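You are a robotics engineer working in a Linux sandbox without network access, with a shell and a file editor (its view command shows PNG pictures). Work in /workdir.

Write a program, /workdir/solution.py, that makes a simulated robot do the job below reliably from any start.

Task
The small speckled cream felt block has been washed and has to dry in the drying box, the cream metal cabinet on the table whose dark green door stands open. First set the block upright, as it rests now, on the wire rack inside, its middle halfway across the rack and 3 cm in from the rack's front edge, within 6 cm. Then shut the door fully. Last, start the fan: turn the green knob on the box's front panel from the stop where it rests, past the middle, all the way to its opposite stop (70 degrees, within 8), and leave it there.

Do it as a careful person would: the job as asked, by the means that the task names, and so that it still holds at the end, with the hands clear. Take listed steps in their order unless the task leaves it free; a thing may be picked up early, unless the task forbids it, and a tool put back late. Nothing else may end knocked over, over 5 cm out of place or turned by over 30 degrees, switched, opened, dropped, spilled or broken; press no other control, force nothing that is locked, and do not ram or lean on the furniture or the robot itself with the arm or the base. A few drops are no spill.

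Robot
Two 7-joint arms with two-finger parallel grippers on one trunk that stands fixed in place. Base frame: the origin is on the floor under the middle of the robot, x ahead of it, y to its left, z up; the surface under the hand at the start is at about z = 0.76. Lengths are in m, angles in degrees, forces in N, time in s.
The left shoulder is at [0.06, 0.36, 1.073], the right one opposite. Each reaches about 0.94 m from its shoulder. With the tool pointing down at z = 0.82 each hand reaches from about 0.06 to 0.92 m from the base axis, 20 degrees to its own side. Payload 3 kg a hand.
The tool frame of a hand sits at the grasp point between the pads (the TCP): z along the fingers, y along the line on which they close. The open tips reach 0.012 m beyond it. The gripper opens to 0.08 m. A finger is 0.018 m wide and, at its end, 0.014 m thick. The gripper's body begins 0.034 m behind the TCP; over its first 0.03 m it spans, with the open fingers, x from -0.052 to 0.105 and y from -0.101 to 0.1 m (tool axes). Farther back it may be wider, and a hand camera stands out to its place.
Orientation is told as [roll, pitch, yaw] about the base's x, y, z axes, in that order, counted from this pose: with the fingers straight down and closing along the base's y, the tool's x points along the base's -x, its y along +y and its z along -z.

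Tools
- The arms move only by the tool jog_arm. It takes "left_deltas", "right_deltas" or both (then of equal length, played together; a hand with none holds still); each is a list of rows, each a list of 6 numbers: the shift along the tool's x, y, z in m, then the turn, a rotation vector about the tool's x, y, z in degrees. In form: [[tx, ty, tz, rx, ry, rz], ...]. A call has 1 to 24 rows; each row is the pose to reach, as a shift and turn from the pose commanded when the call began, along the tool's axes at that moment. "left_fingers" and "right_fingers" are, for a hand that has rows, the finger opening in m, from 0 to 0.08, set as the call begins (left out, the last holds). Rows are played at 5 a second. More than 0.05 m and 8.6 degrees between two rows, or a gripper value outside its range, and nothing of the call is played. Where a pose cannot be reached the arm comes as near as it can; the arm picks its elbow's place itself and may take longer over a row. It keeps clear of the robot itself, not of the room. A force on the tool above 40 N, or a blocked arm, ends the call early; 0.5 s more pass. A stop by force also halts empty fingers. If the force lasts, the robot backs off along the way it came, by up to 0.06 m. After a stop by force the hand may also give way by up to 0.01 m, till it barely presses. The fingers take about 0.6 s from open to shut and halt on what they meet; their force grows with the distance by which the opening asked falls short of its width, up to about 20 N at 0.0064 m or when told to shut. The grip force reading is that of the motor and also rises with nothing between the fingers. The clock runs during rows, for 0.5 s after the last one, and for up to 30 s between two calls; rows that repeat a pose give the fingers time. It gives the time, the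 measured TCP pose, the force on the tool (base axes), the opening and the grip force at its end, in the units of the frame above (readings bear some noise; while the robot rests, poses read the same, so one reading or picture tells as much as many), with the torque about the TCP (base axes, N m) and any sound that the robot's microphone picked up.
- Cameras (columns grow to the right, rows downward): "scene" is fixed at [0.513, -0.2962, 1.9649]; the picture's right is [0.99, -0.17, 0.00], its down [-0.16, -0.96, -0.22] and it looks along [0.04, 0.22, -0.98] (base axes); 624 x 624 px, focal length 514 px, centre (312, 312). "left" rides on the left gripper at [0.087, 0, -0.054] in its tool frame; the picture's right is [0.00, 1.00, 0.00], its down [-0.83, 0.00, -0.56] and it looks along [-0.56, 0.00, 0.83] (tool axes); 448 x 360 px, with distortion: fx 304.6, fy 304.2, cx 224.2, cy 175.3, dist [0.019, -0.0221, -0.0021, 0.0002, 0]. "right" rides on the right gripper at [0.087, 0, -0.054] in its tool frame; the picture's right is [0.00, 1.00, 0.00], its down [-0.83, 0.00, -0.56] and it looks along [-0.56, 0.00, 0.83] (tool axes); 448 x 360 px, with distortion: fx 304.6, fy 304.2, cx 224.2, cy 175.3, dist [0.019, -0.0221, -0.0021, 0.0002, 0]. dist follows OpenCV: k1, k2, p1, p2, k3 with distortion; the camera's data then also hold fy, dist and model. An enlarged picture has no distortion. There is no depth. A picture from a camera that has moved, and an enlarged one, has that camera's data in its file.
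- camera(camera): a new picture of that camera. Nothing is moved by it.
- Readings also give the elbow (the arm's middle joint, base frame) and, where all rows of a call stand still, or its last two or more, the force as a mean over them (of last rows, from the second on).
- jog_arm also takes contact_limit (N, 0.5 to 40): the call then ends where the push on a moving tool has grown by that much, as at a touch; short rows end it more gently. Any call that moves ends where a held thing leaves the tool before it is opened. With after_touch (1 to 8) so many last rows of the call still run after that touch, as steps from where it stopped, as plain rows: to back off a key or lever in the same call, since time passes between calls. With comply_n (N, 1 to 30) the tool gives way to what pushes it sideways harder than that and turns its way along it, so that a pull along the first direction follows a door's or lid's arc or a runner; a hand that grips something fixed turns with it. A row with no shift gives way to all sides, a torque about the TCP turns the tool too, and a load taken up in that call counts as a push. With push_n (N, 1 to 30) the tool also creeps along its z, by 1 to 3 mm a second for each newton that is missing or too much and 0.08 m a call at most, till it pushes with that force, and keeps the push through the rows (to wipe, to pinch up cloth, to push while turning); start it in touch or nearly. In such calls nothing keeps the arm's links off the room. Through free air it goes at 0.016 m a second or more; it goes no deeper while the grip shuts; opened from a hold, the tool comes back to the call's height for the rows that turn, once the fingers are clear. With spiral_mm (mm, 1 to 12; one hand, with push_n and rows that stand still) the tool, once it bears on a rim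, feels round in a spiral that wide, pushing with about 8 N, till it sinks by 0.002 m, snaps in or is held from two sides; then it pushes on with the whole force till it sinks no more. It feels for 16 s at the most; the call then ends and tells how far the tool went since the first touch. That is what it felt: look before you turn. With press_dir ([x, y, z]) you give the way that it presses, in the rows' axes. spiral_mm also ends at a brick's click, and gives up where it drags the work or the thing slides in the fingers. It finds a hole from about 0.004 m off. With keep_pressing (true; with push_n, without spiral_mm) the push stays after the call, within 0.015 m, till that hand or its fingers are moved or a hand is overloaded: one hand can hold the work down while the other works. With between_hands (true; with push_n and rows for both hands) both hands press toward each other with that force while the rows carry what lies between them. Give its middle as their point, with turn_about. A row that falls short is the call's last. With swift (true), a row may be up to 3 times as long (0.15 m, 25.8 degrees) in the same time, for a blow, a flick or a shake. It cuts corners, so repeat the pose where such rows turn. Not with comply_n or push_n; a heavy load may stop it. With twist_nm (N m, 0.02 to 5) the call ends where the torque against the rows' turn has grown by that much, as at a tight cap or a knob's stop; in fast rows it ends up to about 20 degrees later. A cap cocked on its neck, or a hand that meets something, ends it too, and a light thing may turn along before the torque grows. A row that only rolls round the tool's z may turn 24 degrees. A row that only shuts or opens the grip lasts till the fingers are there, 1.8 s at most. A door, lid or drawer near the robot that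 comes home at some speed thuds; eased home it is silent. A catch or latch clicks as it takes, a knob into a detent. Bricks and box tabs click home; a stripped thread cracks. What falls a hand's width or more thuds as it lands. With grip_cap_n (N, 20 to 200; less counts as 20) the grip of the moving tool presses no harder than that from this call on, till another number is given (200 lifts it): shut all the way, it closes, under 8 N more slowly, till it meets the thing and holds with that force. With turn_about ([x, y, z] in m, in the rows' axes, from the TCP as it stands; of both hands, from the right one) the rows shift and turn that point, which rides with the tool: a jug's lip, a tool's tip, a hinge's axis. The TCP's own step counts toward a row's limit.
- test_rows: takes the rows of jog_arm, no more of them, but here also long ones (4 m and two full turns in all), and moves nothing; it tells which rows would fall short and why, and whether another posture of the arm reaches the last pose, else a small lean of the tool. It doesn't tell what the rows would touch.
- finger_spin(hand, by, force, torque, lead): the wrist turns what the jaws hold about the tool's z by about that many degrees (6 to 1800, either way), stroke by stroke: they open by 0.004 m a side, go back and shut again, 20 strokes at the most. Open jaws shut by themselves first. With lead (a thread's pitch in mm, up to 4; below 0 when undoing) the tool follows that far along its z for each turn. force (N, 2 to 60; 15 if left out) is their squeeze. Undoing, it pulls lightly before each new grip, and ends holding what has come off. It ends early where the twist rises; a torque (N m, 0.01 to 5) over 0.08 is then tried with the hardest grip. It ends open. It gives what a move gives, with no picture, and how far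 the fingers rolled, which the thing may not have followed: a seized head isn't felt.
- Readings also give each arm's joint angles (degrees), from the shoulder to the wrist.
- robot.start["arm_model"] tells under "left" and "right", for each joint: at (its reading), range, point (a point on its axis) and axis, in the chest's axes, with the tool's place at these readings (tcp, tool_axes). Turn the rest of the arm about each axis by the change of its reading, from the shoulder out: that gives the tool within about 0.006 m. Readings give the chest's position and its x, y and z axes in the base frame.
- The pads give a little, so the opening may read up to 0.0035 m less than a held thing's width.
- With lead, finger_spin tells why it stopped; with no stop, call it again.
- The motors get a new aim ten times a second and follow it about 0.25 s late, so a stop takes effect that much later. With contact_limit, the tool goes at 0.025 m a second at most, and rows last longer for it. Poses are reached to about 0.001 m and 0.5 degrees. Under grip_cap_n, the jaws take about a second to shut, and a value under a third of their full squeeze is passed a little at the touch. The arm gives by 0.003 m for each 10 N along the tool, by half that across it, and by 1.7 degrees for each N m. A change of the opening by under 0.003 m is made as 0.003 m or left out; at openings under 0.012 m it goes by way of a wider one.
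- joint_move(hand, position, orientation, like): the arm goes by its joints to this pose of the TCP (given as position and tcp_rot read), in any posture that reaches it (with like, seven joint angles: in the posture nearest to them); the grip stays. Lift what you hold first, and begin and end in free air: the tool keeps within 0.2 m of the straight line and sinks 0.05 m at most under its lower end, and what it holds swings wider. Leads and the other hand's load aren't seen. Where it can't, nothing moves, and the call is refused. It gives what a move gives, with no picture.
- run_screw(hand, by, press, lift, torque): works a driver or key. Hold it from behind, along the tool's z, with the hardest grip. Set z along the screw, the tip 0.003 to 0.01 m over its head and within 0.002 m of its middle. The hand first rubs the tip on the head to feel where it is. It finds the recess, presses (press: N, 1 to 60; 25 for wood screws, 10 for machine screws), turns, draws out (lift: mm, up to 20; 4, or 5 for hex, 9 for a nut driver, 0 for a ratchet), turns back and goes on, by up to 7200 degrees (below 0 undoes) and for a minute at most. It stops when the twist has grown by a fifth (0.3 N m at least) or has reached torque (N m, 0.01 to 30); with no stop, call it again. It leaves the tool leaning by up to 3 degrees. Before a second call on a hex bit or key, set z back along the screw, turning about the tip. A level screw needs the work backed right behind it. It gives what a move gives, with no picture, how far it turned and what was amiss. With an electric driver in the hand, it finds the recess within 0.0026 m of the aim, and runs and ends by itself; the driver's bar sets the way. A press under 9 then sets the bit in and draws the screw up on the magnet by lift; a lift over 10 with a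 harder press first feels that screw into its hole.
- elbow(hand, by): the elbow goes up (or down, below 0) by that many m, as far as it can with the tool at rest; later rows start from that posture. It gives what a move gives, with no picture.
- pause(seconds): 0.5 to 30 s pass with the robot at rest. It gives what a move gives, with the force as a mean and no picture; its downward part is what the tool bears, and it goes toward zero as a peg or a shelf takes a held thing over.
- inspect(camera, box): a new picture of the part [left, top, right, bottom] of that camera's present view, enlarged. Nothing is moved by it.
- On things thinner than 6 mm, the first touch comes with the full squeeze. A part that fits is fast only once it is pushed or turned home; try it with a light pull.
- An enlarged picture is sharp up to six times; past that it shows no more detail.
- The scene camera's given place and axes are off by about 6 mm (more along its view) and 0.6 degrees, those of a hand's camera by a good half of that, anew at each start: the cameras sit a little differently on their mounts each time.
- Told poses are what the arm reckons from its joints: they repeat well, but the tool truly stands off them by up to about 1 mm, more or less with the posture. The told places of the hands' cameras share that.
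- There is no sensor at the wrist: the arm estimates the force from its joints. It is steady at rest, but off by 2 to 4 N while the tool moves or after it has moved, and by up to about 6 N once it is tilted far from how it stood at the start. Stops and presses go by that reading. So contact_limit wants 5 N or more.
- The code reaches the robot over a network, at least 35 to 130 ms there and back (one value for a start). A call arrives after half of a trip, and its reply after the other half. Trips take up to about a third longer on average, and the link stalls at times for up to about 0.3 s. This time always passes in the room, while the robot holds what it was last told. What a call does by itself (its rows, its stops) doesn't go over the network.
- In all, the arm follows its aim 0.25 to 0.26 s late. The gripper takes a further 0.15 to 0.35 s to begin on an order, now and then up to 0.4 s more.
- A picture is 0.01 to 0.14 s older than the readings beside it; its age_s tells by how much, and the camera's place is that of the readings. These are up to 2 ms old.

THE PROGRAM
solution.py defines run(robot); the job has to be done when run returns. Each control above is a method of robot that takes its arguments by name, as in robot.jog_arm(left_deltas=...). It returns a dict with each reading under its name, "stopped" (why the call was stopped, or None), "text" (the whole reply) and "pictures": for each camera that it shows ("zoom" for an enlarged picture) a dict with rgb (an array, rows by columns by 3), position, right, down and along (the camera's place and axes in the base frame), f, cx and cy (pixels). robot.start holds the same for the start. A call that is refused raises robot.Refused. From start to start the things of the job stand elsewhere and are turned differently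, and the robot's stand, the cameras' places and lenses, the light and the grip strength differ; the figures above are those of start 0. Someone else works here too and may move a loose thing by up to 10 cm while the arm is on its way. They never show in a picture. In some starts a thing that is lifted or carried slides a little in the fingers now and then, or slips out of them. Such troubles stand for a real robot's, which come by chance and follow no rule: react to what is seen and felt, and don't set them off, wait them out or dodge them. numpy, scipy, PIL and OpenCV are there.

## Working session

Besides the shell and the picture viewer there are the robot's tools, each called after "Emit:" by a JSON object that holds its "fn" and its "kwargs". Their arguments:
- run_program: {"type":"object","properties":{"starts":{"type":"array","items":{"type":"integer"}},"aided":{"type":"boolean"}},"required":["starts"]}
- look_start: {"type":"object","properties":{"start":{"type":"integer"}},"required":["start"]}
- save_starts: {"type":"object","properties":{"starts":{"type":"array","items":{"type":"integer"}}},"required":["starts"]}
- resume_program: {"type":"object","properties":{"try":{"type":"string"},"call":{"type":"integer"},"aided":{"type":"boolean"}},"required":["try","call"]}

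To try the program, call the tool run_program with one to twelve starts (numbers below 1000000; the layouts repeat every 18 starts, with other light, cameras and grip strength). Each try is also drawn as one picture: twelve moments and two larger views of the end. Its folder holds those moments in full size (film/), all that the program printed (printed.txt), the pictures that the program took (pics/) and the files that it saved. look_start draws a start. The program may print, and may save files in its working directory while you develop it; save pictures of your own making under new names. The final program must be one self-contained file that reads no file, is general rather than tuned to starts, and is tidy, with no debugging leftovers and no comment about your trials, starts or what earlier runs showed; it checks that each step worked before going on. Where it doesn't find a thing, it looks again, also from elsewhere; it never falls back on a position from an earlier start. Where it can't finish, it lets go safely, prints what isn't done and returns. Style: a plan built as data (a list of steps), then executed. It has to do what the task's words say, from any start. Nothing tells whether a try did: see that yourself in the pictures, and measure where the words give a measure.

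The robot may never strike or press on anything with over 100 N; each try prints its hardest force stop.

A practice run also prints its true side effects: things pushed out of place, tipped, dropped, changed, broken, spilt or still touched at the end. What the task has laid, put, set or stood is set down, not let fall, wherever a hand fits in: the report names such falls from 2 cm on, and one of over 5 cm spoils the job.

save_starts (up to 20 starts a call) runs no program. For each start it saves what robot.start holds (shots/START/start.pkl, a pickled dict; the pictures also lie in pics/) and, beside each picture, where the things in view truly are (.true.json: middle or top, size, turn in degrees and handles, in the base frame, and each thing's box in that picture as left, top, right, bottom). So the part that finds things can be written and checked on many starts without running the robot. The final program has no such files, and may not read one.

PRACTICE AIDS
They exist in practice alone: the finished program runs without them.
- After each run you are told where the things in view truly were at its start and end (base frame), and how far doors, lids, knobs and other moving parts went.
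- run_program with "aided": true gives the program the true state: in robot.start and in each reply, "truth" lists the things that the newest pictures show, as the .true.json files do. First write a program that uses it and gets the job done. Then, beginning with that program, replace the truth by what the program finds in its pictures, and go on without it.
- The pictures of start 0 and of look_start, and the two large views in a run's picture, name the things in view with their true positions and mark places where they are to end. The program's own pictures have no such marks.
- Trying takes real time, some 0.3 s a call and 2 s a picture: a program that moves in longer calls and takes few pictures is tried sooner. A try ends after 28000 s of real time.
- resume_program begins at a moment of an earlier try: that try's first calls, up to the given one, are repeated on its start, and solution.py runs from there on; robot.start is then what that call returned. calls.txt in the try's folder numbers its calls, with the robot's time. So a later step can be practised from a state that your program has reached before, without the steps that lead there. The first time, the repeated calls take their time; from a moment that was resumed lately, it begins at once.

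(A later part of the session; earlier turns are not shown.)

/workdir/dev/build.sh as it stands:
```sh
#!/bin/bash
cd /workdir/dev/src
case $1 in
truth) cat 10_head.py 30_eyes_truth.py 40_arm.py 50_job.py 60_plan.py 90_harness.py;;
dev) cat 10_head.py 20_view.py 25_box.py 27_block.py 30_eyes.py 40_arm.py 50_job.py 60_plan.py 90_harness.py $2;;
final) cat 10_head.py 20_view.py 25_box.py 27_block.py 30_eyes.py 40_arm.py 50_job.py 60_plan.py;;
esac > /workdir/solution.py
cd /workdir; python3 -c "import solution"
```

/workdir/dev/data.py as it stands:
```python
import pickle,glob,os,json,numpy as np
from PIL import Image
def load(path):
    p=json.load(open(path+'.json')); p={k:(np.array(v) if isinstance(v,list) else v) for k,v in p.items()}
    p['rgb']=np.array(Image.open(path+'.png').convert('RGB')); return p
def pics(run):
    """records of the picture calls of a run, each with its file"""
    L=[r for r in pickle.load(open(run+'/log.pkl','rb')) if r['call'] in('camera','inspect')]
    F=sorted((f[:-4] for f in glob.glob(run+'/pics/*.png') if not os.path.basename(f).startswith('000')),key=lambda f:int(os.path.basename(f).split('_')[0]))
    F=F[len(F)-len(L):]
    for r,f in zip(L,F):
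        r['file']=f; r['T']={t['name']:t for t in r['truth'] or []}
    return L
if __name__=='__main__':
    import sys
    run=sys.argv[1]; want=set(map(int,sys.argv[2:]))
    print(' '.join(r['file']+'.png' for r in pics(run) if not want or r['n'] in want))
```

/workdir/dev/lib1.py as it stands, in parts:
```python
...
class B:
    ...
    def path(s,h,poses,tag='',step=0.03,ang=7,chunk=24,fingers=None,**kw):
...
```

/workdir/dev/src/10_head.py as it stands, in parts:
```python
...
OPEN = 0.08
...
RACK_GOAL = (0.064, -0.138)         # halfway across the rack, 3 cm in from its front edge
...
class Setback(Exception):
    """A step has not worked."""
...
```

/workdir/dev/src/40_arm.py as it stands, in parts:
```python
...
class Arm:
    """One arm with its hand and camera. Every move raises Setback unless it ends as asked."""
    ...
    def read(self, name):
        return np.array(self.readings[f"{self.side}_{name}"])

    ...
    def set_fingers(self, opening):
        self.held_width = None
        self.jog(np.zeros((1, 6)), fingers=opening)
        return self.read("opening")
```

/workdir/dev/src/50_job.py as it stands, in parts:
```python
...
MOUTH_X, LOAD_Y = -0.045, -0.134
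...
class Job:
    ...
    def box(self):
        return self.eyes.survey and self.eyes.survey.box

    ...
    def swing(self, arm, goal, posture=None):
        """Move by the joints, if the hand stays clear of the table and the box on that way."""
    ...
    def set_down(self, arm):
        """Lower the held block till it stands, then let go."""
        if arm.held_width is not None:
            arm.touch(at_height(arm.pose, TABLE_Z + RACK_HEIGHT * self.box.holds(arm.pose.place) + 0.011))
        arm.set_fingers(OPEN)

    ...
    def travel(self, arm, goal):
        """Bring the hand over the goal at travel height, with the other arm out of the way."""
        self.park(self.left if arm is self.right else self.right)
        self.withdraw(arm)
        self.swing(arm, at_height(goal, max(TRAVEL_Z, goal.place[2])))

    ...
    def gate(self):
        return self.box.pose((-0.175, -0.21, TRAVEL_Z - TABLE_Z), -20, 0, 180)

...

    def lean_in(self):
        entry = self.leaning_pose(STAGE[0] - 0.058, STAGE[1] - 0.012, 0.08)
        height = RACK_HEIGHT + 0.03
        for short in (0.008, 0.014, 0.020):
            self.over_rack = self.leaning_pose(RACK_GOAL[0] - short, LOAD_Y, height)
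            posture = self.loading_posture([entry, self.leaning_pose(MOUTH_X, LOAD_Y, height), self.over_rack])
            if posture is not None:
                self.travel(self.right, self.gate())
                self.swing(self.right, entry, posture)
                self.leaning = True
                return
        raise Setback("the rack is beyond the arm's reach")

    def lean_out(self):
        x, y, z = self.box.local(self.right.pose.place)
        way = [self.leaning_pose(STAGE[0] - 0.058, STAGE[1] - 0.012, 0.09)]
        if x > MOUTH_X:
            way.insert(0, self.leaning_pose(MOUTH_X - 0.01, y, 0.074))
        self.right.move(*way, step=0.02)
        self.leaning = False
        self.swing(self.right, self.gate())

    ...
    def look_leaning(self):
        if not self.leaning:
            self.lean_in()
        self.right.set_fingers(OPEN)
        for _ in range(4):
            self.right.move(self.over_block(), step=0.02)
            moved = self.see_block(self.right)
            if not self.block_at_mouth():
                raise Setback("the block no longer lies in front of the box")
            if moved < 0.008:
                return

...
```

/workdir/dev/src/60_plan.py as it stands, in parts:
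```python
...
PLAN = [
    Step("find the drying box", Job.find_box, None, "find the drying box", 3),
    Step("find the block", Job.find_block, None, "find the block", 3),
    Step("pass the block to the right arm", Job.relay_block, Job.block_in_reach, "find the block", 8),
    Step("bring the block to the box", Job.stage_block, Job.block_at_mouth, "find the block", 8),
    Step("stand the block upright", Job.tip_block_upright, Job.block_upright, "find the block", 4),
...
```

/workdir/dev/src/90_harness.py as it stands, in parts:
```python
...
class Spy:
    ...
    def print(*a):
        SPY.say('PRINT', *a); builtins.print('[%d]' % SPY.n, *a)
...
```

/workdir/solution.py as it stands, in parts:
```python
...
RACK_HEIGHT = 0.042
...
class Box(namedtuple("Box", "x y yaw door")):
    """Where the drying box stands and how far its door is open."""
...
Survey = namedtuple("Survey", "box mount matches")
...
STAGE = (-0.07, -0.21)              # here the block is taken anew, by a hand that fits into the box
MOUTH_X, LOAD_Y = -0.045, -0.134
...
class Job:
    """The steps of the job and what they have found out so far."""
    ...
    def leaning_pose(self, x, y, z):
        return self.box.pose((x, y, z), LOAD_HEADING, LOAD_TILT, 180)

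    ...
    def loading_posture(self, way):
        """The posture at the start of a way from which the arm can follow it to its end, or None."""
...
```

```bash
cd /workdir; grep -n "out of reach" -r runs/013_start*/log.txt | cut -c1-200; ls runs/013_start54; sed -n 66,70p runs/013_start54/calls.txt | cut -c1-900; cat dev/lab.py; python3 - <<'E'
import pickle
s=pickle.load(open('shots/0/start.pkl','rb'))
print(s['arm_model']['right']['range'])
E
for f in runs/013_start*/log.txt runs/012*/log.txt runs/011*/log.txt runs/010*/log.txt; do grep -E "set_down.*load_block" $f | grep stopped | tail -1 | cut -c1-150; done
```

```text
runs/013_start54/log.txt:82: 68 set_down:734<load_block:988        jog t=93 r [ 0.953 -0.216  0.832] [   4   87   16   26  -13   29 -186] F[0.5, -0.1, 0.2] op 0.0496 ['right hand out of reach, approac
calls.txt
film
film.png
log.pkl
log.txt
pics
printed.txt
solution.py
66 87.0 s camera
67 92.1 s jog_arm
68 92.9 s jog_arm
69 94.0 s jog_arm
70 95.2 s jog_arm
import sys,glob,pickle,time; sys.path.insert(0,'/workdir/dev')
from data import pics, load
from PIL import Image
import os
src=''.join(open('/workdir/dev/src/'+f).read() for f in ('10_head.py','20_view.py','25_box.py','27_block.py','30_eyes.py') if os.path.exists('/workdir/dev/src/'+f))
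exec(compile(src,'src','exec'))
RUNS=sorted(glob.glob('/workdir/runs/009_start*')+glob.glob('/workdir/runs/010_start*'),key=lambda s:int(s.split('start')[1]))
def view_of(r):
    p=load(r['file']); cam=r['kw']['camera']; tool=None
    if cam!='scene':
        pos,rot,op=r['pose'][cam]; tool=Pose(np.array(pos),spin('xyz',rot)@FINGERS_DOWN)
    v=View(p,tool); v.rgb=p['rgb']; v.cam=cam; return v
def true_box(r,last=None):
    d=r['T'].get('drying box door')
    return Box(d['pivot'][0],d['pivot'][1],0.,d['now']) if d else last
def draw(view,box,match=None,k=2):
    im=cv2.resize(view.rgb,None,fx=k,fy=k,interpolation=cv2.INTER_CUBIC)
    o=visible_outline(view,box)
    for p in view.pixels(on_box(box,o.points,o.on_door)): cv2.circle(im,tuple(np.round((p+.5)*k-.5).astype(int)),1,(255,0,0),-1)
    if match is not None:
        for p,m in zip(match.pixels,misses(match,box,view.mount)): cv2.circle(im,tuple(np.round((p+.5)*k-.5).astype(int)),1,(0,255,0) if abs(m)<1 else (0,0,255),-1)
    return im
def box_views(run):
    P=pics(run)
    return dict(first=[r for r in P if r['tag'].startswith('view_from') and 'find_box' in r['tag']],
        door=[r for r in P if r['tag'].startswith('view_from') and 'shut_door' in r['tag']][:1],
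        shut=[r for r in P if r['tag'].startswith('shut_door')][:1], face=[r for r in P if r['tag'].startswith('face_knob')][:1],
        knob=[r for r in P if r['tag'].startswith('read_knob')], scene=P[:1])
class FakeArm:
    def __init__(s,v,op): s.side=v.cam; s.pose=v.tool; s.held_width=op
def eyes_for(run):
    e=Eyes(None); B=box_views(run); e.survey=Survey(true_box(B['scene'][0]),np.zeros(6),[]); assert e.measure_box([view_of(r) for r in B['first']],0.012,doubt=10); return e
[[-164.0, 164.0], [-99.0, 99.0], [-164.0, 164.0], [6.0, 174.0], [-164.0, 164.0], [-33.0, 179.0], [-209.0, 119.0]]
 64 set_down:734<load_block:988        jog t=83 r [ 0.854 -0.516  0.82 ] [ -50   73   48   78  -56   16 -186] F[0.1, 1.0, 1.2] op 0.0396 ['stopped in 
 43 set_down:734<load_block:988        jog t=63 r [ 0.903 -0.165  0.82 ] [   0   70   19   61  -38   13 -161] F[2.3, 1.2, 0.3] op 0.0497 ['stopped in 
 46 set_down:734<load_block:988        jog t=65 r [ 0.949 -0.215  0.82 ] [  -2   88   34   31  -39   28 -178] F[1.4, -0.1, 0.5] op 0.0397 ['stopped in
 45 set_down:734<load_block:988        jog t=65 r [ 0.902 -0.167  0.82 ] [   0   70   18   62  -36   12 -161] F[1.9, 1.0, -2.2] op 0.0495 ['stopped in
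 62 set_down:734<load_block:988        jog t=83 r [ 0.904 -0.266  0.82 ] [ -13   69   25   68  -40   11 -168] F[-0.6, 1.7, 2.2] op 0.0397 ['stopped in
 56 set_down:734<load_block:982        jog t=76 r [ 0.854 -0.216  0.808] [   2   59    8   84  -18   -2 -173] F[1.2, 0.3, 0.9] op 0.0490 ['stopped in 
 63 set_down:734<load_block:988        jog t=82 r [ 0.808 -0.268  0.821] [  -5   50    9  100  -27   -8 -169] F[2.1, 0.3, -0.7] op 0.0395 ['stopped in
 79 set_down:734<load_block:988        jog t=102 r [ 0.904 -0.166  0.82 ] [   0   70   18   61  -36   13 -162] F[-3.3, -1.7, 2.2] op 0.0396 ['stopped 
 72 set_down:736<load_block:990        jog t=98 r [ 0.854 -0.515  0.82 ] [ -50   74   48   78  -56   16 -186] F[1.5, -0.1, 0.3] op 0.0393 ['stopped in
 44 set_down:354<load_block:599        jog t=64 r [ 0.95  -0.216  0.82 ] [  -1   91   37   25  -40   30 -180] F[-0.9, 0.3, 4.6] op 0.0395 ['right hand
 56 set_down:354<load_block:599        jog t=76 r [ 0.852 -0.217  0.82 ] [  -4   58   13   83  -42    1 -154] F[-3.1, 2.8, 1.3] op 0.0394 ['stopped in
 76 set_down:354<load_block:599        jog t=95 r [ 0.902 -0.265  0.821] [ -14   69   26   68  -44   11 -166] F[2.2, -0.8, 2.8] op 0.0395 ['stopped in
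 59 set_down:354<load_block:599        jog t=79 r [ 0.903 -0.366  0.82 ] [ -28   72   37   69  -50   14 -175] F[0.3, -0.9, -0.9] op 0.0397 ['stopped i
 44 set_down:354<load_block:599        jog t=60 r [ 0.902 -0.266  0.82 ] [ -13   68   24   68  -39   11 -169] F[-0.5, 2.0, 1.3] op 0.0396 ['stopped in
 76 set_down:354<load_block:599        jog t=97 r [ 0.953 -0.366  0.82 ] [ -20   87   47   40  -48   28 -188] F[0.2, -0.4, -2.0] op 0.0395 ['stopped i
 57 set_down:354<load_block:599        jog t=73 r [ 0.803 -0.465  0.819] [ -45   60   36   95  -56    3 -173] F[-0.1, 2.8, 0.0] op 0.0395 ['stopped in
```

View /workdir/runs/013_start54/film.png

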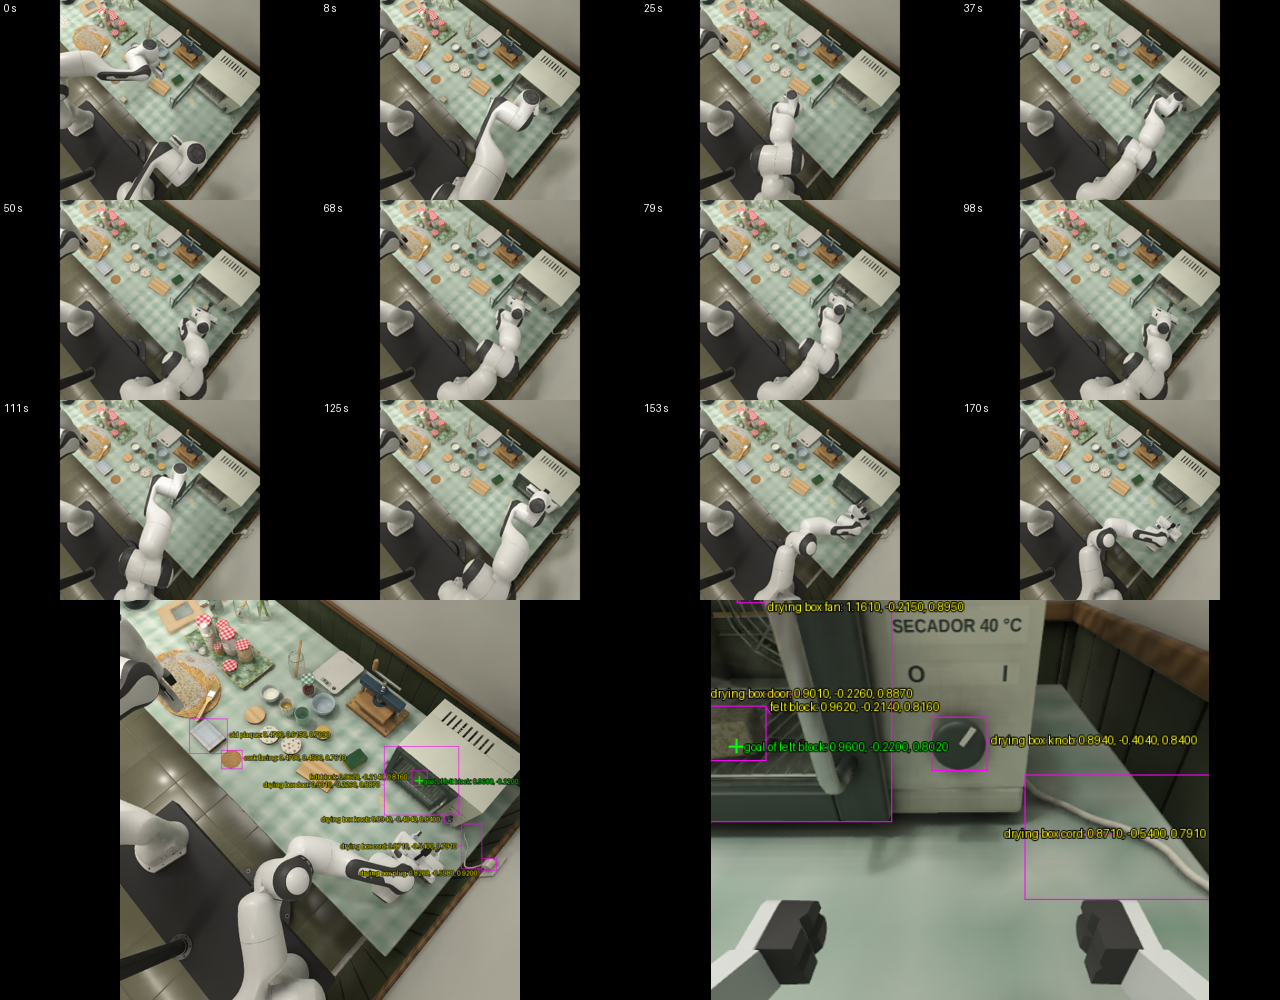

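```bash
cd /workdir; cat > dev/r1.py <<'E'
import sys,pickle,glob,json; sys.path.insert(0,'/workdir')
import numpy as np
from solution import *
import solution as S
class R: pass
for n in range(18):
    r=R(); r.start=pickle.load(open(f'shots/{n}/start.pkl','rb'))
    T=[t for f in glob.glob(f'shots/{n}/pics/*scene.true.json') for t in (lambda j: j if isinstance(j,list) else j.get('things',j.get('truth')))(json.load(open(f)))]
    d=[t for t in T if t['name']=='drying box door']
    if not d: print(n,'no door'); continue
    job=Job(r); job.eyes.survey=Survey(Box(*d[0]['pivot'][:2],0.,88.),np.zeros(6),[])
    entry = job.leaning_pose(STAGE[0] - 0.058, STAGE[1] - 0.012, 0.08)
    best=None
    for x in np.arange(0.03,0.09,0.002):
        p=job.loading_posture([job.leaning_pose(x,LOAD_Y,RACK_HEIGHT+0.011)]) 
        if p is None: break
        best=(round(x,3),p.round())
    print(n,d[0]['pivot'][:2],best)
E
python3 dev/r1.py
```

```text
0 [0.896, -0.082] (np.float64(0.054), array([   6.,   88.,   10.,   27.,   -6.,   27., -188.]))
1 [0.896, -0.082] (np.float64(0.054), array([   6.,   88.,   10.,   27.,   -6.,   27., -188.]))
2 [0.846, -0.132] (np.float64(0.088), array([ -12.,   79.,   32.,   52.,  -42.,   19., -174.]))
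3 [0.746, -0.132] (np.float64(0.088), array([  -9.,   56.,   13.,   90.,  -41.,   -3., -158.]))
4 [0.896, -0.082] (np.float64(0.054), array([   6.,   88.,   10.,   27.,   -5.,   27., -188.]))
5 [0.846, -0.032] (np.float64(0.088), array([   1.,   84.,   26.,   39.,  -37.,   23., -170.]))
6 [0.846, -0.182] (np.float64(0.088), array([ -18.,   79.,   36.,   53.,  -45.,   20., -178.]))
7 [0.896, -0.232] (np.float64(0.064), array([  -7.,   88.,   20.,   27.,   -6.,   29., -204.]))
8 [0.846, -0.032] (np.float64(0.088), array([   1.,   84.,   27.,   38.,  -37.,   24., -170.]))
9 [0.746, -0.332] (np.float64(0.088), array([ -44.,   66.,   39.,   87.,  -53.,    8., -178.]))
10 [0.896, -0.082] (np.float64(0.054), array([   6.,   88.,   10.,   27.,   -6.,   27., -188.]))
11 [0.796, -0.082] (np.float64(0.088), array([  -6.,   65.,   18.,   72.,  -39.,    7., -161.]))
12 [0.896, -0.282] (np.float64(0.06), array([ -14.,   90.,   35.,   26.,  -22.,   31., -204.]))
13 [0.796, -0.382] (np.float64(0.088), array([ -46.,   80.,   52.,   67.,  -56.,   22., -190.]))
14 [0.896, -0.082] (np.float64(0.054), array([   6.,   88.,   11.,   27.,   -7.,   27., -188.]))
15 [0.846, -0.032] (np.float64(0.088), array([   1.,   84.,   26.,   38.,  -37.,   23., -170.]))
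16 [0.846, -0.132] (np.float64(0.088), array([ -12.,   79.,   32.,   52.,  -42.,   19., -174.]))
17 [0.846, -0.232] (np.float64(0.088), array([ -24.,   81.,   42.,   53.,  -47.,   21., -182.]))
```

```bash
cd /workdir; python3 - <<'E'
p='dev/src/50_job.py'; s=open(p).read()
old=s[s.index("    def lean_in(self):"):s.index("    def lean_out(self):")]
new='''    def lean_in(self):
        """Bring the leaning hand before the box, in a posture that reaches the rack with some to spare."""
        entry = self.leaning_pose(STAGE[0] - 0.058, STAGE[1] - 0.012, 0.08)
        height = RACK_HEIGHT + 0.03
        for x in RACK_GOAL[0] - np.array([0.008, 0.013, 0.018, 0.022]):
            self.over_rack = self.leaning_pose(x, LOAD_Y, height)
            posture = self.loading_posture([entry, self.leaning_pose(MOUTH_X, LOAD_Y, height), self.over_rack])
            farthest = self.loading_posture([self.leaning_pose(x + 0.006, LOAD_Y, RACK_HEIGHT + 0.011)])
            if posture is not None and farthest is not None:
                self.travel(self.right, self.gate())
                self.swing(self.right, entry, posture)
                self.leaning = True
                return
        raise Setback("the rack is beyond the arm's reach")

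'''
s=s.replace(old,new)
s=s.replace('''            self.lean_in()
        self.right.set_fingers(OPEN)
''','''            self.lean_in()
        self.set_down(self.right)
''')
open(p,'w').write(s)
E
cat dev/x_door.py; grep -h -B3 -E "PRINT Could" runs/009*/log.txt runs/01*/log.txt | grep -E "jog|PRINT" | grep -B1 -E "slipped|slid" | cut -c1-125 | grep -v "^--" | head -90
```

```text
def _run(robot):
    job = Job(robot); job.find_box(); arm = job.right; angle = 88
    for stop in (60, 30, 12, 7, 5, 4):
        job.travel(arm, job.pusher(angle, 0.03)); arm.move(job.pusher(angle, 0.03, 0.27), fingers=0.0); arm.touch(job.pusher(angle, 0.03), step=0.02)
        arm.move(*[job.pusher(a) for a in np.arange(angle, stop, -2.)], job.pusher(stop), step=0.006)
        arm.move(shifted(arm.pose, 0.03 * np.cross(UP, arm.pose.axes[:, 1]))); arm.move(job.pusher(stop, 0.05, 0.28), fingers=OPEN)
        job.eyes.door_angle(job.view_from(TOP_VIEW)); angle = job.eyes.door_angle(job.view_from(DOOR_VIEW))
    job.shut_door(); job.shut_door()
 19 carry:467<stage_block:483          jog t=20 r [0.458 0.184 0.801] [54 43  0 97  0 40 51] F[-0.8, 0.2, -0.6] op 0.0000 ['s
      PRINT Could not bring the block to the box: the block has slipped out of the fingers.
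 61 set_down:355<load_block:593        jog t=76 r [ 0.852 -0.216  0.8  ] [ -13   65   24   77  -69    7 -138] F[-0.8, 2.8, -0
      PRINT Could not set the block on the rack: the block has slid in the fingers.
 21 carry:467<stage_block:483          jog t=25 r [ 0.376 -0.205  0.802] [ 23   8   3 164   0   9  26] F[0.5, -0.5, 2.0] op 0
      PRINT Could not bring the block to the box: the block has slipped out of the fingers.
 38 carry:467<stage_block:483          jog t=46 r [ 0.467 -0.313  0.8  ] [  8  13  -1 153   2  14   1] F[0.4, -1.0, 3.7] op 0
      PRINT Could not bring the block to the box: the block has slipped out of the fingers.
 83 load_block:591                     jog t=112 r [ 0.701 -0.266  0.832] [   7   37   -5  124  -27  -22 -162] F[-1.1, -0.7, 
      PRINT Could not set the block on the rack: the block has slipped out of the fingers.
 46 set_down:355<load_block:593        jog t=61 r [ 0.75  -0.216  0.786] [  15   50  -11  107  -34  -19 -148] F[-1.7, 2.0, -1
      PRINT Could not set the block on the rack: the block has slid in the fingers.
 24 carry:467<stage_block:483          jog t=26 r [ 0.476 -0.169  0.81 ] [ 17  16   7 145  -6  19  28] F[1.3, 2.1, 0.6] op 0.
      PRINT Could not bring the block to the box: the block has slipped out of the fingers.
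 42 carry:467<stage_block:483          jog t=48 r [ 0.676 -0.341  0.811] [  4  34  -2 112   2  34 -10] F[0.1, 0.0, 0.6] op 0.
      PRINT Could not bring the block to the box: the block has slipped out of the fingers.
 24 carry:467<stage_block:483          jog t=28 r [ 0.476 -0.443  0.81 ] [-11  13   0 151   1  16 -12] F[0.4, 0.4, -1.1] op 0
      PRINT Could not bring the block to the box: the block has slipped out of the fingers.
 19 carry:467<stage_block:483          jog t=19 r [0.484 0.208 0.811] [52 47  2 87 -2 45 28] F[0.5, 0.0, -0.4] op 0.0000 ['st
      PRINT Could not bring the block to the box: the block has slipped out of the fingers.
 41 carry:467<stage_block:483          jog t=46 r [ 0.532 -0.442  0.81 ] [  2  19 -11 140  10  22 -18] F[0.1, -0.8, 0.9] op 0
      PRINT Could not bring the block to the box: the block has slipped out of the fingers.
 24 carry:467<stage_block:483          jog t=27 r [ 0.576 -0.542  0.81 ] [ -1  27 -17 127  17  29 -41] F[-0.7, -1.6, -1.7] op
      PRINT Could not bring the block to the box: the block has slipped out of the fingers.
 27 carry:858<stage_block:874          jog t=34 r [ 0.715 -0.591  0.811] [-13  46  -8  91   8  45 -38] F[-0.8, 0.8, -0.2] op 
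      PRINT Could not bring the block to the box: the block has slipped out of the fingers.
 62 set_down:737<load_block:984        jog t=82 r [ 0.753 -0.515  0.802] [ -56   61   39  101  -65    2 -172] F[0.6, 0.2, 0.2
      PRINT Could not set the block on the rack: the block has slid in the fingers.
 46 carry:858<stage_block:874          jog t=54 r [ 0.611 -0.291  0.809] [  9  27  -2 125   2  28   1] F[-2.2, 1.2, -0.8] op 
      PRINT Could not bring the block to the box: the block has slipped out of the fingers.
 23 carry:856<stage_block:872          jog t=24 r [ 0.454 -0.114  0.811] [ 32  17   0 144   0  19  29] F[1.5, -0.8, 0.6] op 0
      PRINT Could not bring the block to the box: the block has slipped out of the fingers.
 21 carry:856<stage_block:872          jog t=23 r [0.455 0.088 0.811] [ 43  32   5 116  -5  32  75] F[-1.0, 1.2, -0.2] op 0.0
      PRINT Could not bring the block to the box: the block has slipped out of the fingers.
 47 set_down:735<load_block:982        jog t=64 r [ 0.854 -0.216  0.79 ] [   3   61    7   83  -14   -2 -176] F[1.6, 0.7, -0.
      PRINT Could not set the block on the rack: the block has slid in the fingers.
 58 set_down:735<load_block:982        jog t=78 r [ 0.854 -0.216  0.808] [   2   59    8   84  -18   -2 -173] F[1.1, 0.6, 0.9
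      PRINT Could not set the block on the rack: the block has slid in the fingers.
 22 carry:856<stage_block:872          jog t=24 r [0.382 0.06  0.811] [ 48  24   4 131  -4  26  56] F[0.9, 1.8, -1.2] op 0.00
      PRINT Could not bring the block to the box: the block has slipped out of the fingers.
 40 carry:851<stage_block:872          jog t=48 r [0.448 0.11  0.811] [ 49  33   1 114  -1  33  51] F[-0.8, -0.6, -0.5] op 0.
      PRINT Could not bring the block to the box: the block has slipped out of the fingers.
 62 carry:856<stage_block:872          jog t=74 r [ 0.779 -0.241  0.811] [10 51  0 80  0 50 -6] F[-1.0, 0.8, -0.6] op 0.0000 
      PRINT Could not bring the block to the box: the block has slipped out of the fingers.
```

```bash
cd /workdir; cat > dev/x_drop.py <<'E'

_DROPS = {0.896: 0.012, 0.846: 0.022, 0.796: 0.002, 0.746: -0.012}
_touch = Arm.touch
_state = dict(done=False)
def _touch2(self, goal, **k):
    job = _state['job']
    if goal is job.over_rack and not _state['done']:
        _state['done'] = True
        x = _DROPS[min(_DROPS, key=lambda v: abs(v - job.box.x))]
        _touch(self, job.leaning_pose(x, LOAD_Y, RACK_HEIGHT + 0.03), step=0.02)
        self.set_fingers(0.06); self.robot.pause(seconds=1.0); self.set_fingers(0.0)
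        print('TEST drop at', x)
        raise Setback("the block has slipped out of the fingers")
    return _touch(self, goal, **k)
Arm.touch = _touch2
_init = Job.__init__
def _init2(self, robot): _init(self, robot); _state['job'] = self
Job.__init__ = _init2
del PLAN[7:]
E
dev/build.sh dev ../x_drop.py
```

```text
(no output)
```

Emit:
{"fn": "run_program", "kwargs": {"starts": [0,2,11,3], "aided": true}}

```text
start 0: the program crashed; ended at 77 s after 64 calls; force stops 0; side effects: wax pad tipped; felt block was let fall 4 cm into its place; picture: runs/014_start0/film.png
truly, at the start (base frame, m): felt block middle [0.393, 0.249, 0.774], turned -85.0 degrees; drying box door middle [0.752, -0.092, 0.887], turned to 88.0 degrees (shut 0.0, open 110.0); drying box knob middle [0.894, -0.404, 0.84], turned to -35.0 degrees (shut -35.0, open 35.0); wooden plaque middle [0.695, 0.12, 0.768], turned -81.0 degrees; berry coaster middle [0.705, 0.305, 0.767], turned -10.0 degrees; blue flower coaster middle [0.67, 0.415, 0.767], turned -50.0 degrees; sponge middle [0.85, 0.045, 0.776]; wax tin middle [0.85, 0.245, 0.77], turned -90.0 degrees
truly, at the end (base frame, m): drying box door middle [0.752, -0.092, 0.887], turned to 88.0 degrees (shut 0.0, open 110.0); drying box knob middle [0.894, -0.404, 0.84], turned to -35.0 degrees (shut -35.0, open 35.0); drying box plug middle [0.82, -0.598, 0.92], turned -180.0 degrees; old plaque middle [0.47, 0.615, 0.769], turned -90.0 degrees; drying box cord middle [0.872, -0.54, 0.791]; cork facing middle [0.47, 0.45, 0.761], turned -90.0 degrees
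truly, parts that move: drying box door turns from 0 (shut) to 110 (open) degrees: 88 at the start, 88 to 88 on the way, 88 at the end; drying box knob turns from -35 (shut) to 35 (open) degrees: -35 at the start, -35 to -35 on the way, -35 at the end; drying box fan turns from 0 (shut) to 360 (open) degrees: 0 at the start, 0 to 0 on the way, 0 at the end; press plate slides from 0 (shut) to 14 (open) mm: -0 at the start, -0 to -0 on the way, -0 at the end; press ram slides from 0 (shut) to 36 (open) mm: 0 at the start, 0 to 0 on the way, 0 at the end
[49] TEST drop at 0.012
[49] Could not set the block on the rack: the block has slipped out of the fingers.
[54] Could not aim at the block: the block stands on a narrow face.
calls 64 sim time 76.1 cpu 5
Traceback (most recent call last):
  File "solution.py", line 1202, in run
    try: _run(SPY)
         ~~~~^^^^^
  File "solution.py", line 1129, in run
    step.action(job)
    ~~~~~~~~~~~^^^^^
  File "solution.py", line 789, in find_block
    seen = self.eyes.find_block(arm, self.block)
  File "solution.py", line 1181, in outer
    r = inner(self, *a, **k); self.robot.say('EYES', name, tell(self, r, self.robot.T)); return r
                                                           ~~~~^^^^^^^^^^^^^^^^^^^^^^^
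  File "solution.py", line 1185, in _blk
    if r is None: return 'None (truth %s)' % (b and (b['centre'], b['tilt']))
                         ~~~~~~~~~~~~~~~~~~^~~~~~~~~~~~~~~~~~~~~~~~~~~~~~~~~~
TypeError: not all arguments converted during string formatting

start 2: the program ran to its end; ended at 79 s after 63 calls; force stops 0; side effects: none; picture: runs/014_start2/film.png
truly, at the start (base frame, m): felt block middle [0.368, 0.151, 0.774], turned -130.0 degrees; drying box rack top [0.97, -0.27, 0.802], turned -90.0 degrees; drying box door middle [0.702, -0.142, 0.887], turned to 88.0 degrees (shut 0.0, open 110.0); drying box knob middle [0.844, -0.454, 0.84], turned to -35.0 degrees (shut -35.0, open 35.0); wooden plaque middle [0.645, 0.07, 0.768], turned -81.0 degrees; berry coaster middle [0.655, 0.255, 0.767], turned -10.0 degrees; sponge middle [0.8, -0.005, 0.776]; wax tin middle [0.8, 0.195, 0.77], turned -90.0 degrees; blue flower coaster middle [0.62, 0.365, 0.767], turned -50.0 degrees; mixing cup middle [0.782, 0.308, 0.795], turned -90.0 degrees
truly, at the end (base frame, m): felt block middle [0.91, -0.263, 0.816], turned -165.0 degrees; drying box rack top [0.97, -0.27, 0.802], turned -90.0 degrees; drying box door middle [0.702, -0.142, 0.887], turned to 88.0 degrees (shut 0.0, open 110.0); drying box knob middle [0.844, -0.454, 0.84], turned to -35.0 degrees (shut -35.0, open 35.0); drying box fan middle [1.111, -0.265, 0.895], turned to 0.0 degrees (shut 0.0, open 360.0); sponge middle [0.8, -0.005, 0.776]; drying box cord middle [0.822, -0.59, 0.791]; drying box plug middle [0.77, -0.648, 0.92], turned -180.0 degrees; old plaque middle [0.42, 0.565, 0.769], turned -90.0 degrees; wooden plaque middle [0.645, 0.07, 0.768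], turned -81.0 degrees; press plate middle [1.07, 0.1, 0.829], slid to -0.0 (shut 0.0, open 0.014); cork facing middle [0.42, 0.4, 0.761], turned -90.0 degrees; press ram middle [1.07, 0.1, 0.861], slid to 0.0 (shut 0.0, open 0.036)
truly, parts that move: drying box door turns from 0 (shut) to 110 (open) degrees: 88 at the start, 88 to 88 on the way, 88 at the end; drying box knob turns from -35 (shut) to 35 (open) degrees: -35 at the start, -35 to -35 on the way, -35 at the end; drying box fan turns from 0 (shut) to 360 (open) degrees: 0 at the start, 0 to 0 on the way, 0 at the end; press plate slides from 0 (shut) to 14 (open) mm: -0 at the start, -0 to -0 on the way, -0 at the end; press ram slides from 0 (shut) to 36 (open) mm: 0 at the start, 0 to 0 on the way, 0 at the end; press screw turns from 0 (shut) to 1620 (open) degrees: 0 at the start, 0 to 0 on the way, 0 at the end
[48] TEST drop at 0.022
[48] Could not set the block on the rack: the block has slipped out of the fingers.
[63] The block is on the rack, the door is shut and the knob is at its far stop.
calls 63 sim time 78.7 cpu 4

start 11: the program crashed; ended at 100 s after 83 calls; force stops 0; side effects: wax pad tipped; picture: runs/014_start11/film.png
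truly, at the start (base frame, m): felt block middle [0.459, 0.252, 0.774], turned -161.0 degrees; drying box rack top [0.92, -0.22, 0.802], turned -90.0 degrees; drying box door middle [0.652, -0.092, 0.887], turned to 88.0 degrees (shut 0.0, open 110.0); drying box knob middle [0.794, -0.404, 0.84], turned to -35.0 degrees (shut -35.0, open 35.0); drying box plug middle [0.72, -0.598, 0.92], turned 180.0 degrees; wooden plaque middle [0.595, 0.12, 0.768], turned -81.0 degrees; drying box cord middle [0.771, -0.54, 0.791]; berry coaster middle [0.605, 0.305, 0.767], turned -10.0 degrees; sponge middle [0.75, 0.045, 0.776]; wax tin middle [0.75, 0.245, 0.77], turned -90.0 degrees
truly, at the end (base frame, m): felt block middle [0.644, -0.288, 0.785], turned 15.0 degrees; drying box rack top [0.92, -0.22, 0.802], turned -90.0 degrees; drying box door middle [0.652, -0.092, 0.887], turned to 88.0 degrees (shut 0.0, open 110.0); drying box plug middle [0.72, -0.598, 0.92], turned 180.0 degrees; plain coaster middle [0.595, 0.54, 0.767], turned -90.0 degrees; blue flower coaster middle [0.57, 0.415, 0.767], turned -50.0 degrees
truly, parts that move: drying box door turns from 0 (shut) to 110 (open) degrees: 88 at the start, 88 to 88 on the way, 88 at the end; drying box knob turns from -35 (shut) to 35 (open) degrees: -35 at the start, -35 to -35 on the way, -35 at the end; drying box fan turns from 0 (shut) to 360 (open) degrees: 0 at the start, 0 to 0 on the way, 0 at the end; press plate slides from 0 (shut) to 14 (open) mm: -0 at the start, -0 to -0 on the way, -0 at the end; press ram slides from 0 (shut) to 36 (open) mm: 0 at the start, 0 to 0 on the way, 0 at the end
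[48] TEST drop at 0.002
[48] Could not set the block on the rack: the block has slipped out of the fingers.
[55] Could not aim at the block: the block stands on a narrow face.
calls 83 sim time 99.5 cpu 6
Traceback (most recent call last):
  File "solution.py", line 1202, in run
    try: _run(SPY)
         ~~~~^^^^^
  File "solution.py", line 1129, in run
    step.action(job)
    ~~~~~~~~~~~^^^^^
  File "solution.py", line 962, in tip_block_upright
    self.find_block()
    ~~~~~~~~~~~~~~~^^
  File "solution.py", line 789, in find_block
    seen = self.eyes.find_block(arm, self.block)
  File "solution.py", line 1181, in outer
    r = inner(self, *a, **k); self.robot.say('EYES', name, tell(self, r, self.robot.T)); return r
                                                           ~~~~^^^^^^^^^^^^^^^^^^^^^^^
  File "solution.py", line 1185, in _blk
    if r is None: return 'None (truth %s)' % (b and (b['centre'], b['tilt']))
                         ~~~~~~~~~~~~~~~~~~^~~~~~~~~~~~~~~~~~~~~~~~~~~~~~~~~~
TypeError: not all arguments converted during string formatting

start 3: the program crashed; ended at 96 s after 77 calls; force stops 0; side effects: wax pad tipped; felt block was let fall 4 cm into its place; picture: runs/014_start3/film.png
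truly, at the start (base frame, m): felt block middle [0.266, 0.102, 0.774], turned -25.0 degrees; drying box rack top [0.87, -0.27, 0.802], turned -90.0 degrees; drying box door middle [0.602, -0.142, 0.887], turned to 88.0 degrees (shut 0.0, open 110.0); drying box knob middle [0.744, -0.454, 0.84], turned to -35.0 degrees (shut -35.0, open 35.0); wooden plaque middle [0.545, 0.07, 0.768], turned -81.0 degrees; drying box plug middle [0.67, -0.648, 0.92], turned -180.0 degrees; sponge middle [0.7, -0.005, 0.776]; wax tin middle [0.7, 0.195, 0.77], turned -90.0 degrees; berry coaster middle [0.555, 0.255, 0.767], turned -10.0 degrees; mixing cup middle [0.682, 0.308, 0.795], turned -90.0 degrees
truly, at the end (base frame, m): drying box rack top [0.87, -0.27, 0.802], turned -90.0 degrees; drying box door middle [0.602, -0.142, 0.887], turned to 88.0 degrees (shut 0.0, open 110.0); drying box knob middle [0.744, -0.454, 0.84], turned to -35.0 degrees (shut -35.0, open 35.0); drying box plug middle [0.67, -0.648, 0.92], turned -180.0 degrees; old plaque middle [0.32, 0.565, 0.769], turned -90.0 degrees; drying box cord middle [0.722, -0.59, 0.791]; plain coaster middle [0.545, 0.49, 0.767], turned -90.0 degrees; cork facing middle [0.32, 0.4, 0.761], turned -90.0 degrees; 34 mm flat brush middle [0.428, 0.702, 0.774], turned -155.0 degrees; blue flower coaster middle [0.52, 0.365, 0.767], turned -50.0 degrees
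truly, parts that move: drying box door turns from 0 (shut) to 110 (open) degrees: 88 at the start, 88 to 88 on the way, 88 at the end; drying box knob turns from -35 (shut) to 35 (open) degrees: -35 at the start, -35 to -35 on the way, -35 at the end; drying box fan turns from 0 (shut) to 360 (open) degrees: 0 at the start, 0 to 0 on the way, 0 at the end; press plate slides from 0 (shut) to 14 (open) mm: -0 at the start, -0 to -0 on the way, -0 at the end; press ram slides from 0 (shut) to 36 (open) mm: 0 at the start, 0 to 0 on the way, 0 at the end
[20] Could not bring the block to the box: the block has slipped out of the fingers.
[62] TEST drop at -0.012
[62] Could not set the block on the rack: the block has slipped out of the fingers.
[67] Could not aim at the block: the block stands on a narrow face.
calls 77 sim time 94.8 cpu 5
Traceback (most recent call last):
  File "solution.py", line 1202, in run
    try: _run(SPY)
         ~~~~^^^^^
  File "solution.py", line 1129, in run
    step.action(job)
    ~~~~~~~~~~~^^^^^
  File "solution.py", line 789, in find_block
    seen = self.eyes.find_block(arm, self.block)
  File "solution.py", line 1181, in outer
    r = inner(self, *a, **k); self.robot.say('EYES', name, tell(self, r, self.robot.T)); return r
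                                                           ~~~~^^^^^^^^^^^^^^^^^^^^^^^
  File "solution.py", line 1185, in _blk
    if r is None: return 'None (truth %s)' % (b and (b['centre'], b['tilt']))
                         ~~~~~~~~~~~~~~~~~~^~~~~~~~~~~~~~~~~~~~~~~~~~~~~~~~~~
TypeError: not all arguments converted during string formatting
```

```bash
cd /workdir; sed -i "s/return 'None (truth %s)' % (b and (b\['centre'\], b\['tilt'\]))/return 'None (truth %s)' % (b and (b['centre'], b['tilt']),)/" dev/src/90_harness.py; for s in 0 11 3; do echo == $s; sed -n '/TEST drop/,$p' runs/014_start$s/log.txt | cut -c1-170; done; cat dev/mont.py; cat dev/data.py
```

```text
== 0
      PRINT TEST drop at 0.012
      PRINT Could not set the block on the rack: the block has slipped out of the fingers.
 50 set_down:735<look_leaning:934      jog t=69 r [ 0.909 -0.215  0.832] [ -10   70   28   63  -47   16 -162] F[-2.5, 2.4, -0.4] op 0.0800 
 51 look_leaning:936<aim_at_block:968  jog t=70 r [ 0.876 -0.224  0.835] [ -11   62   23   76  -51    9 -154] F[-0.3, 2.8, -0.2] op 0.0800 
 52 see_block:797<look_leaning:937     camera {'camera': 'right'}
      EYES find_block [ 0.886 -0.214  0.78 ] yaw 86 (0.05, 0.028, 0.04) local [-0.012 -0.132  0.02 ] ERR [-0. -2.  0.] -0 tilt 90
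 53 look_leaning:936<aim_at_block:968  jog t=71 r [ 0.842 -0.216  0.826] [   4   54    2   85  -53    3 -126] F[-0.4, 2.2, -0.9] op 0.0800 
 54 see_block:797<look_leaning:937     camera {'camera': 'right'}
      EYES find_block [ 0.886 -0.214  0.78 ] yaw 86 (0.05, 0.028, 0.04) local [-0.011 -0.132  0.02 ] ERR [-0. -2.  0.] -0 tilt 90
      PRINT Could not aim at the block: the block stands on a narrow face.
 55 lean_out:914<withdraw:742          jog t=73 r [ 0.77  -0.303  0.85 ] [ -14   43   11  105  -62   -8 -139] F[-0.5, 2.9, -1.5] op 0.0800 
 56 swing:729<lean_out:916             joi t=76 r [ 0.722 -0.292  1.09 ] [   4   20    2   88   -1   72 -154] F[0.0, 0.4, -1.1] op 0.0800 
 57 find_block:789                     camera {'camera': 'scene'}
 58 find_block:789                     inspect {'camera': 'scene', 'box': [371, 295, 475, 399]}
 59 find_block:789                     inspect {'camera': 'scene', 'box': [206, 520, 310, 624]}
 60 find_block:789                     inspect {'camera': 'scene', 'box': [149, 520, 253, 624]}
 61 find_block:789                     inspect {'camera': 'scene', 'box': [396, 516, 500, 620]}
 62 find_block:789                     inspect {'camera': 'scene', 'box': [481, 500, 585, 604]}
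 63 find_block:789                     inspect {'camera': 'scene', 'box': [185, 520, 289, 624]}
 64 find_block:789                     inspect {'camera': 'scene', 'box': [354, 520, 458, 624]}
== 11
      PRINT TEST drop at 0.002
      PRINT Could not set the block on the rack: the block has slipped out of the fingers.
 49 set_down:735<look_leaning:934      jog t=66 r [ 0.8   -0.215  0.832] [   3   49    3   99  -38   -7 -152] F[-1.9, 0.5, -0.2] op 0.0799 
 50 look_leaning:936<aim_at_block:968  jog t=67 r [ 0.766 -0.224  0.821] [   7   46   -3  106  -38  -13 -149] F[0.0, 1.1, 0.8] op 0.0799 
 51 see_block:797<look_leaning:937     camera {'camera': 'right'}
      EYES find_block [ 0.792 -0.221  0.774] yaw 91  local [-0.007 -0.14   0.014] ERR [  1.  -2. -11.] 57 tilt 90
 52 look_leaning:936<aim_at_block:968  jog t=68 r [ 0.75  -0.225  0.82 ] [  27   45  -21  112  -24  -15 -140] F[-1.7, 0.9, -2.4] op 0.0799 
 53 see_block:797<look_leaning:937     camera {'camera': 'right'}
      EYES find_block [ 0.791 -0.219  0.785] yaw 92 (0.04, 0.028, 0.05) local [-0.008 -0.138  0.025] ERR [-0.  0.  0.] 58 tilt 90
 54 look_leaning:936<aim_at_block:968  jog t=70 r [ 0.747 -0.22   0.831] [  28   44  -22  113  -25  -14 -140] F[-1.8, 1.9, -0.8] op 0.0799 
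 55 see_block:797<look_leaning:937     camera {'camera': 'right'}
      EYES find_block [ 0.791 -0.22   0.785] yaw 92 (0.04, 0.028, 0.05) local [-0.007 -0.139  0.025] ERR [ 0. -1.  0.] 58 tilt 90
      PRINT Could not aim at the block: the block stands on a narrow face.
 56 lean_out:914<withdraw:742          jog t=72 r [ 0.671 -0.303  0.852] [   9   32  -14  129  -41  -26 -151] F[-0.7, 0.7, 1.4] op 0.0799 
 57 swing:729<lean_out:916             joi t=74 r [ 0.624 -0.292  1.091] [   7    2    0  112    0   65 -153] F[-2.7, 1.7, 0.4] op 0.0799 
 58 find_block:789                     camera {'camera': 'scene'}
 59 find_block:789                     inspect {'camera': 'scene', 'box': [224, 167, 328, 271]}
      EYES find_block [ 0.789 -0.228  0.785] yaw 91 (0.04, 0.028, 0.05) local [-0.01  -0.147  0.025] ERR [-2. -9.  0.] 57 tilt 90
 60 swing:729<travel:755               joi t=76 r [ 0.624 -0.292  1.09 ] [   7    3    0  112    0   65 -153] F[-2.2, 2.1, 0.9] op 0.0799 
 61 swing:729<lean_in:904              joi t=79 r [ 0.67  -0.304  0.84 ] [   8   34  -12  129  -38  -26 -154] F[-1.0, 2.5, 0.9] op 0.0799 
 62 set_down:735<look_leaning:934      jog t=80 r [ 0.671 -0.304  0.84 ] [   8   34  -12  129  -38  -26 -154] F[-0.5, 2.9, 1.1] op 0.0799 
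 63 look_leaning:936<tip_block_upright:952 jog t=82 r [ 0.746 -0.23   0.831] [  25   43  -18  114  -19  -14 -148] F[-0.5, 2.0, -0.2] op 0.0799 
 64 see_block:797<look_leaning:937     camera {'camera': 'right'}
      EYES find_block [ 0.791 -0.22   0.785] yaw 92 (0.04, 0.028, 0.05) local [-0.007 -0.139  0.025] ERR [ 0. -1.  0.] 58 tilt 90
 65 look_leaning:936<tip_block_upright:952 jog t=83 r [ 0.748 -0.223  0.831] [  27   43  -20  114  -18  -14 -147] F[-1.6, -0.1, 0.9] op 0.0799 
 66 see_block:797<look_leaning:937     camera {'camera': 'right'}
      EYES find_block [ 0.791 -0.219  0.785] yaw 92 (0.04, 0.028, 0.05) local [-0.007 -0.138  0.025] ERR [ 0. -0.  0.] 58 tilt 90
 67 take_leaning:945<tip_block_upright:955 jog t=84 r [ 0.748 -0.221  0.833] [  26   43  -19  113  -18  -14 -147] F[0.1, 1.0, -1.0] op 0.0799 
 68 take_leaning:946<tip_block_upright:955 jog t=87 r [ 0.783 -0.219  0.789] [  22   52  -16  102  -19  -12 -146] F[-0.9, 0.9, -0.8] op 0.0799 
 69 close_on_block:824<take_leaning:948 jog t=88 r [ 0.783 -0.219  0.789] [  23   52  -16  102  -19  -13 -146] F[-1.5, 0.8, -0.6] op 0.0396 
 70 tip_block_upright:957              jog t=91 r [ 0.629 -0.291  0.81 ] [   6   35   -5  137  -21  -33 -171] F[0.0, 1.9, -0.1] op 0.0391 
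 71 tip_block_upright:960              jog t=94 r [ 0.63  -0.292  0.814] [ -14   36   23  109  -19   54 -175] F[-3.0, 2.1, 9.7] op 0.0393 
 72 set_down:734<withdraw:740          jog t=95 r [ 0.629 -0.292  0.814] [ -14   36   23  109  -19   54 -175] F[-3.8, 1.0, 1.0] op 0.0391 ['stopped in row 2 (right hand):
 73 pause op 0.0801 0.0391
 74 set_down:735<withdraw:740          jog t=98 r [ 0.628 -0.292  0.814] [ -14   36   23  109  -19   54 -175] F[-3.9, 3.9, -1.2] op 0.0797 
 75 withdraw:744<lookouts:767          jog t=100 r [ 0.629 -0.293  1.09 ] [ -18   14   28   96   -8   86 -183] F[-1.1, 2.5, -0.2] op 0.0797 
 76 find_block:789<tip_block_upright:962 camera {'camera': 'right'}
 77 find_block:789<tip_block_upright:962 inspect {'camera': 'right', 'box': [310, 17, 448, 127]}
 78 find_block:789<tip_block_upright:962 inspect {'camera': 'right', 'box': [204, 167, 312, 253]}
 79 find_block:789<tip_block_upright:962 inspect {'camera': 'right', 'box': [303, 201, 391, 272]}
 80 find_block:789<tip_block_upright:962 inspect {'camera': 'right', 'box': [332, 168, 429, 246]}
 81 find_block:789<tip_block_upright:962 inspect {'camera': 'right', 'box': [344, 142, 448, 226]}
 82 find_block:789<tip_block_upright:962 inspect {'camera': 'right', 'box': [342, 129, 448, 215]}
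 83 find_block:789<tip_block_upright:962 inspect {'camera': 'right', 'box': [339, 116, 448, 203]}
== 3
      PRINT TEST drop at -0.012
      PRINT Could not set the block on the rack: the block has slipped out of the fingers.
 63 set_down:735<look_leaning:934      jog t=87 r [ 0.735 -0.267  0.832] [   1   40    2  118  -22  -18 -169] F[-0.6, -0.9, 1.0] op 0.0798 
 64 look_leaning:936<aim_at_block:968  jog t=88 r [ 0.702 -0.275  0.821] [   2   38    2  124  -17  -22 -174] F[0.9, -1.9, 2.6] op 0.0798 
 65 see_block:797<look_leaning:937     camera {'camera': 'right'}
      EYES find_block [ 0.72  -0.273  0.785] yaw 100 (0.04, 0.028, 0.05) local [-0.026 -0.141  0.025] ERR [0. 2. 0.] -90 tilt 90
 66 look_leaning:936<aim_at_block:968  jog t=90 r [ 0.679 -0.281  0.832] [   8   34   -3  130  -11  -24 -173] F[1.6, -0.4, 1.9] op 0.0798 
 67 see_block:797<look_leaning:937     camera {'camera': 'right'}
      EYES find_block [ 0.72  -0.273  0.785] yaw 100 (0.04, 0.028, 0.05) local [-0.027 -0.141  0.025] ERR [0. 2. 0.] -90 tilt 90
      PRINT Could not aim at the block: the block stands on a narrow face.
 68 lean_out:914<withdraw:742          jog t=92 r [ 0.618 -0.352  0.85 ] [ -10   27    1  142  -31  -29 -171] F[0.0, -2.5, 0.8] op 0.0798 
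 69 swing:729<lean_out:916             joi t=95 r [ 0.571 -0.341  1.09 ] [  -1   -7    3  124    0   63 -158] F[0.5, -0.1, 2.4] op 0.0798 
 70 find_block:789                     camera {'camera': 'scene'}
 71 find_block:789                     inspect {'camera': 'scene', 'box': [509, 467, 613, 571]}
 72 find_block:789                     inspect {'camera': 'scene', 'box': [377, 519, 481, 623]}
 73 find_block:789                     inspect {'camera': 'scene', 'box': [336, 520, 440, 624]}
 74 find_block:789                     inspect {'camera': 'scene', 'box': [259, 520, 363, 624]}
 75 find_block:789                     inspect {'camera': 'scene', 'box': [428, 499, 532, 603]}
 76 find_block:789                     inspect {'camera': 'scene', 'box': [520, 450, 624, 554]}
 77 find_block:789                     inspect {'camera': 'scene', 'box': [297, 520, 401, 624]}
import sys
from PIL import Image, ImageDraw
out=sys.argv[1];cols=int(sys.argv[2]);fs=sys.argv[3:]
ims=[Image.open(f).convert('RGB') for f in fs]
w=max(i.width for i in ims);h=max(i.height for i in ims)
M=Image.new('RGB',(w*cols,h*((len(ims)+cols-1)//cols)))
for k,i in enumerate(ims):
    ImageDraw.Draw(i).text((2,2),fs[k].split('/')[-1] if len(set(f.split('/')[-1] for f in fs))==len(fs) else fs[k],fill=(255,0,0))
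    M.paste(i,((k%cols)*w,(k//cols)*h))
M.save(out)
import pickle,glob,os,json,numpy as np
from PIL import Image
def load(path):
    p=json.load(open(path+'.json')); p={k:(np.array(v) if isinstance(v,list) else v) for k,v in p.items()}
    p['rgb']=np.array(Image.open(path+'.png').convert('RGB')); return p
def pics(run):
    """records of the picture calls of a run, each with its file"""
    L=[r for r in pickle.load(open(run+'/log.pkl','rb')) if r['call'] in('camera','inspect')]
    F=sorted((f[:-4] for f in glob.glob(run+'/pics/*.png') if not os.path.basename(f).startswith('000')),key=lambda f:int(os.path.basename(f).split('_')[0]))
    F=F[len(F)-len(L):]
    for r,f in zip(L,F):
        r['file']=f; r['T']={t['name']:t for t in r['truth'] or []}
    return L
if __name__=='__main__':
    import sys
    run=sys.argv[1]; want=set(map(int,sys.argv[2:]))
    print(' '.join(r['file']+'.png' for r in pics(run) if not want or r['n'] in want))
```

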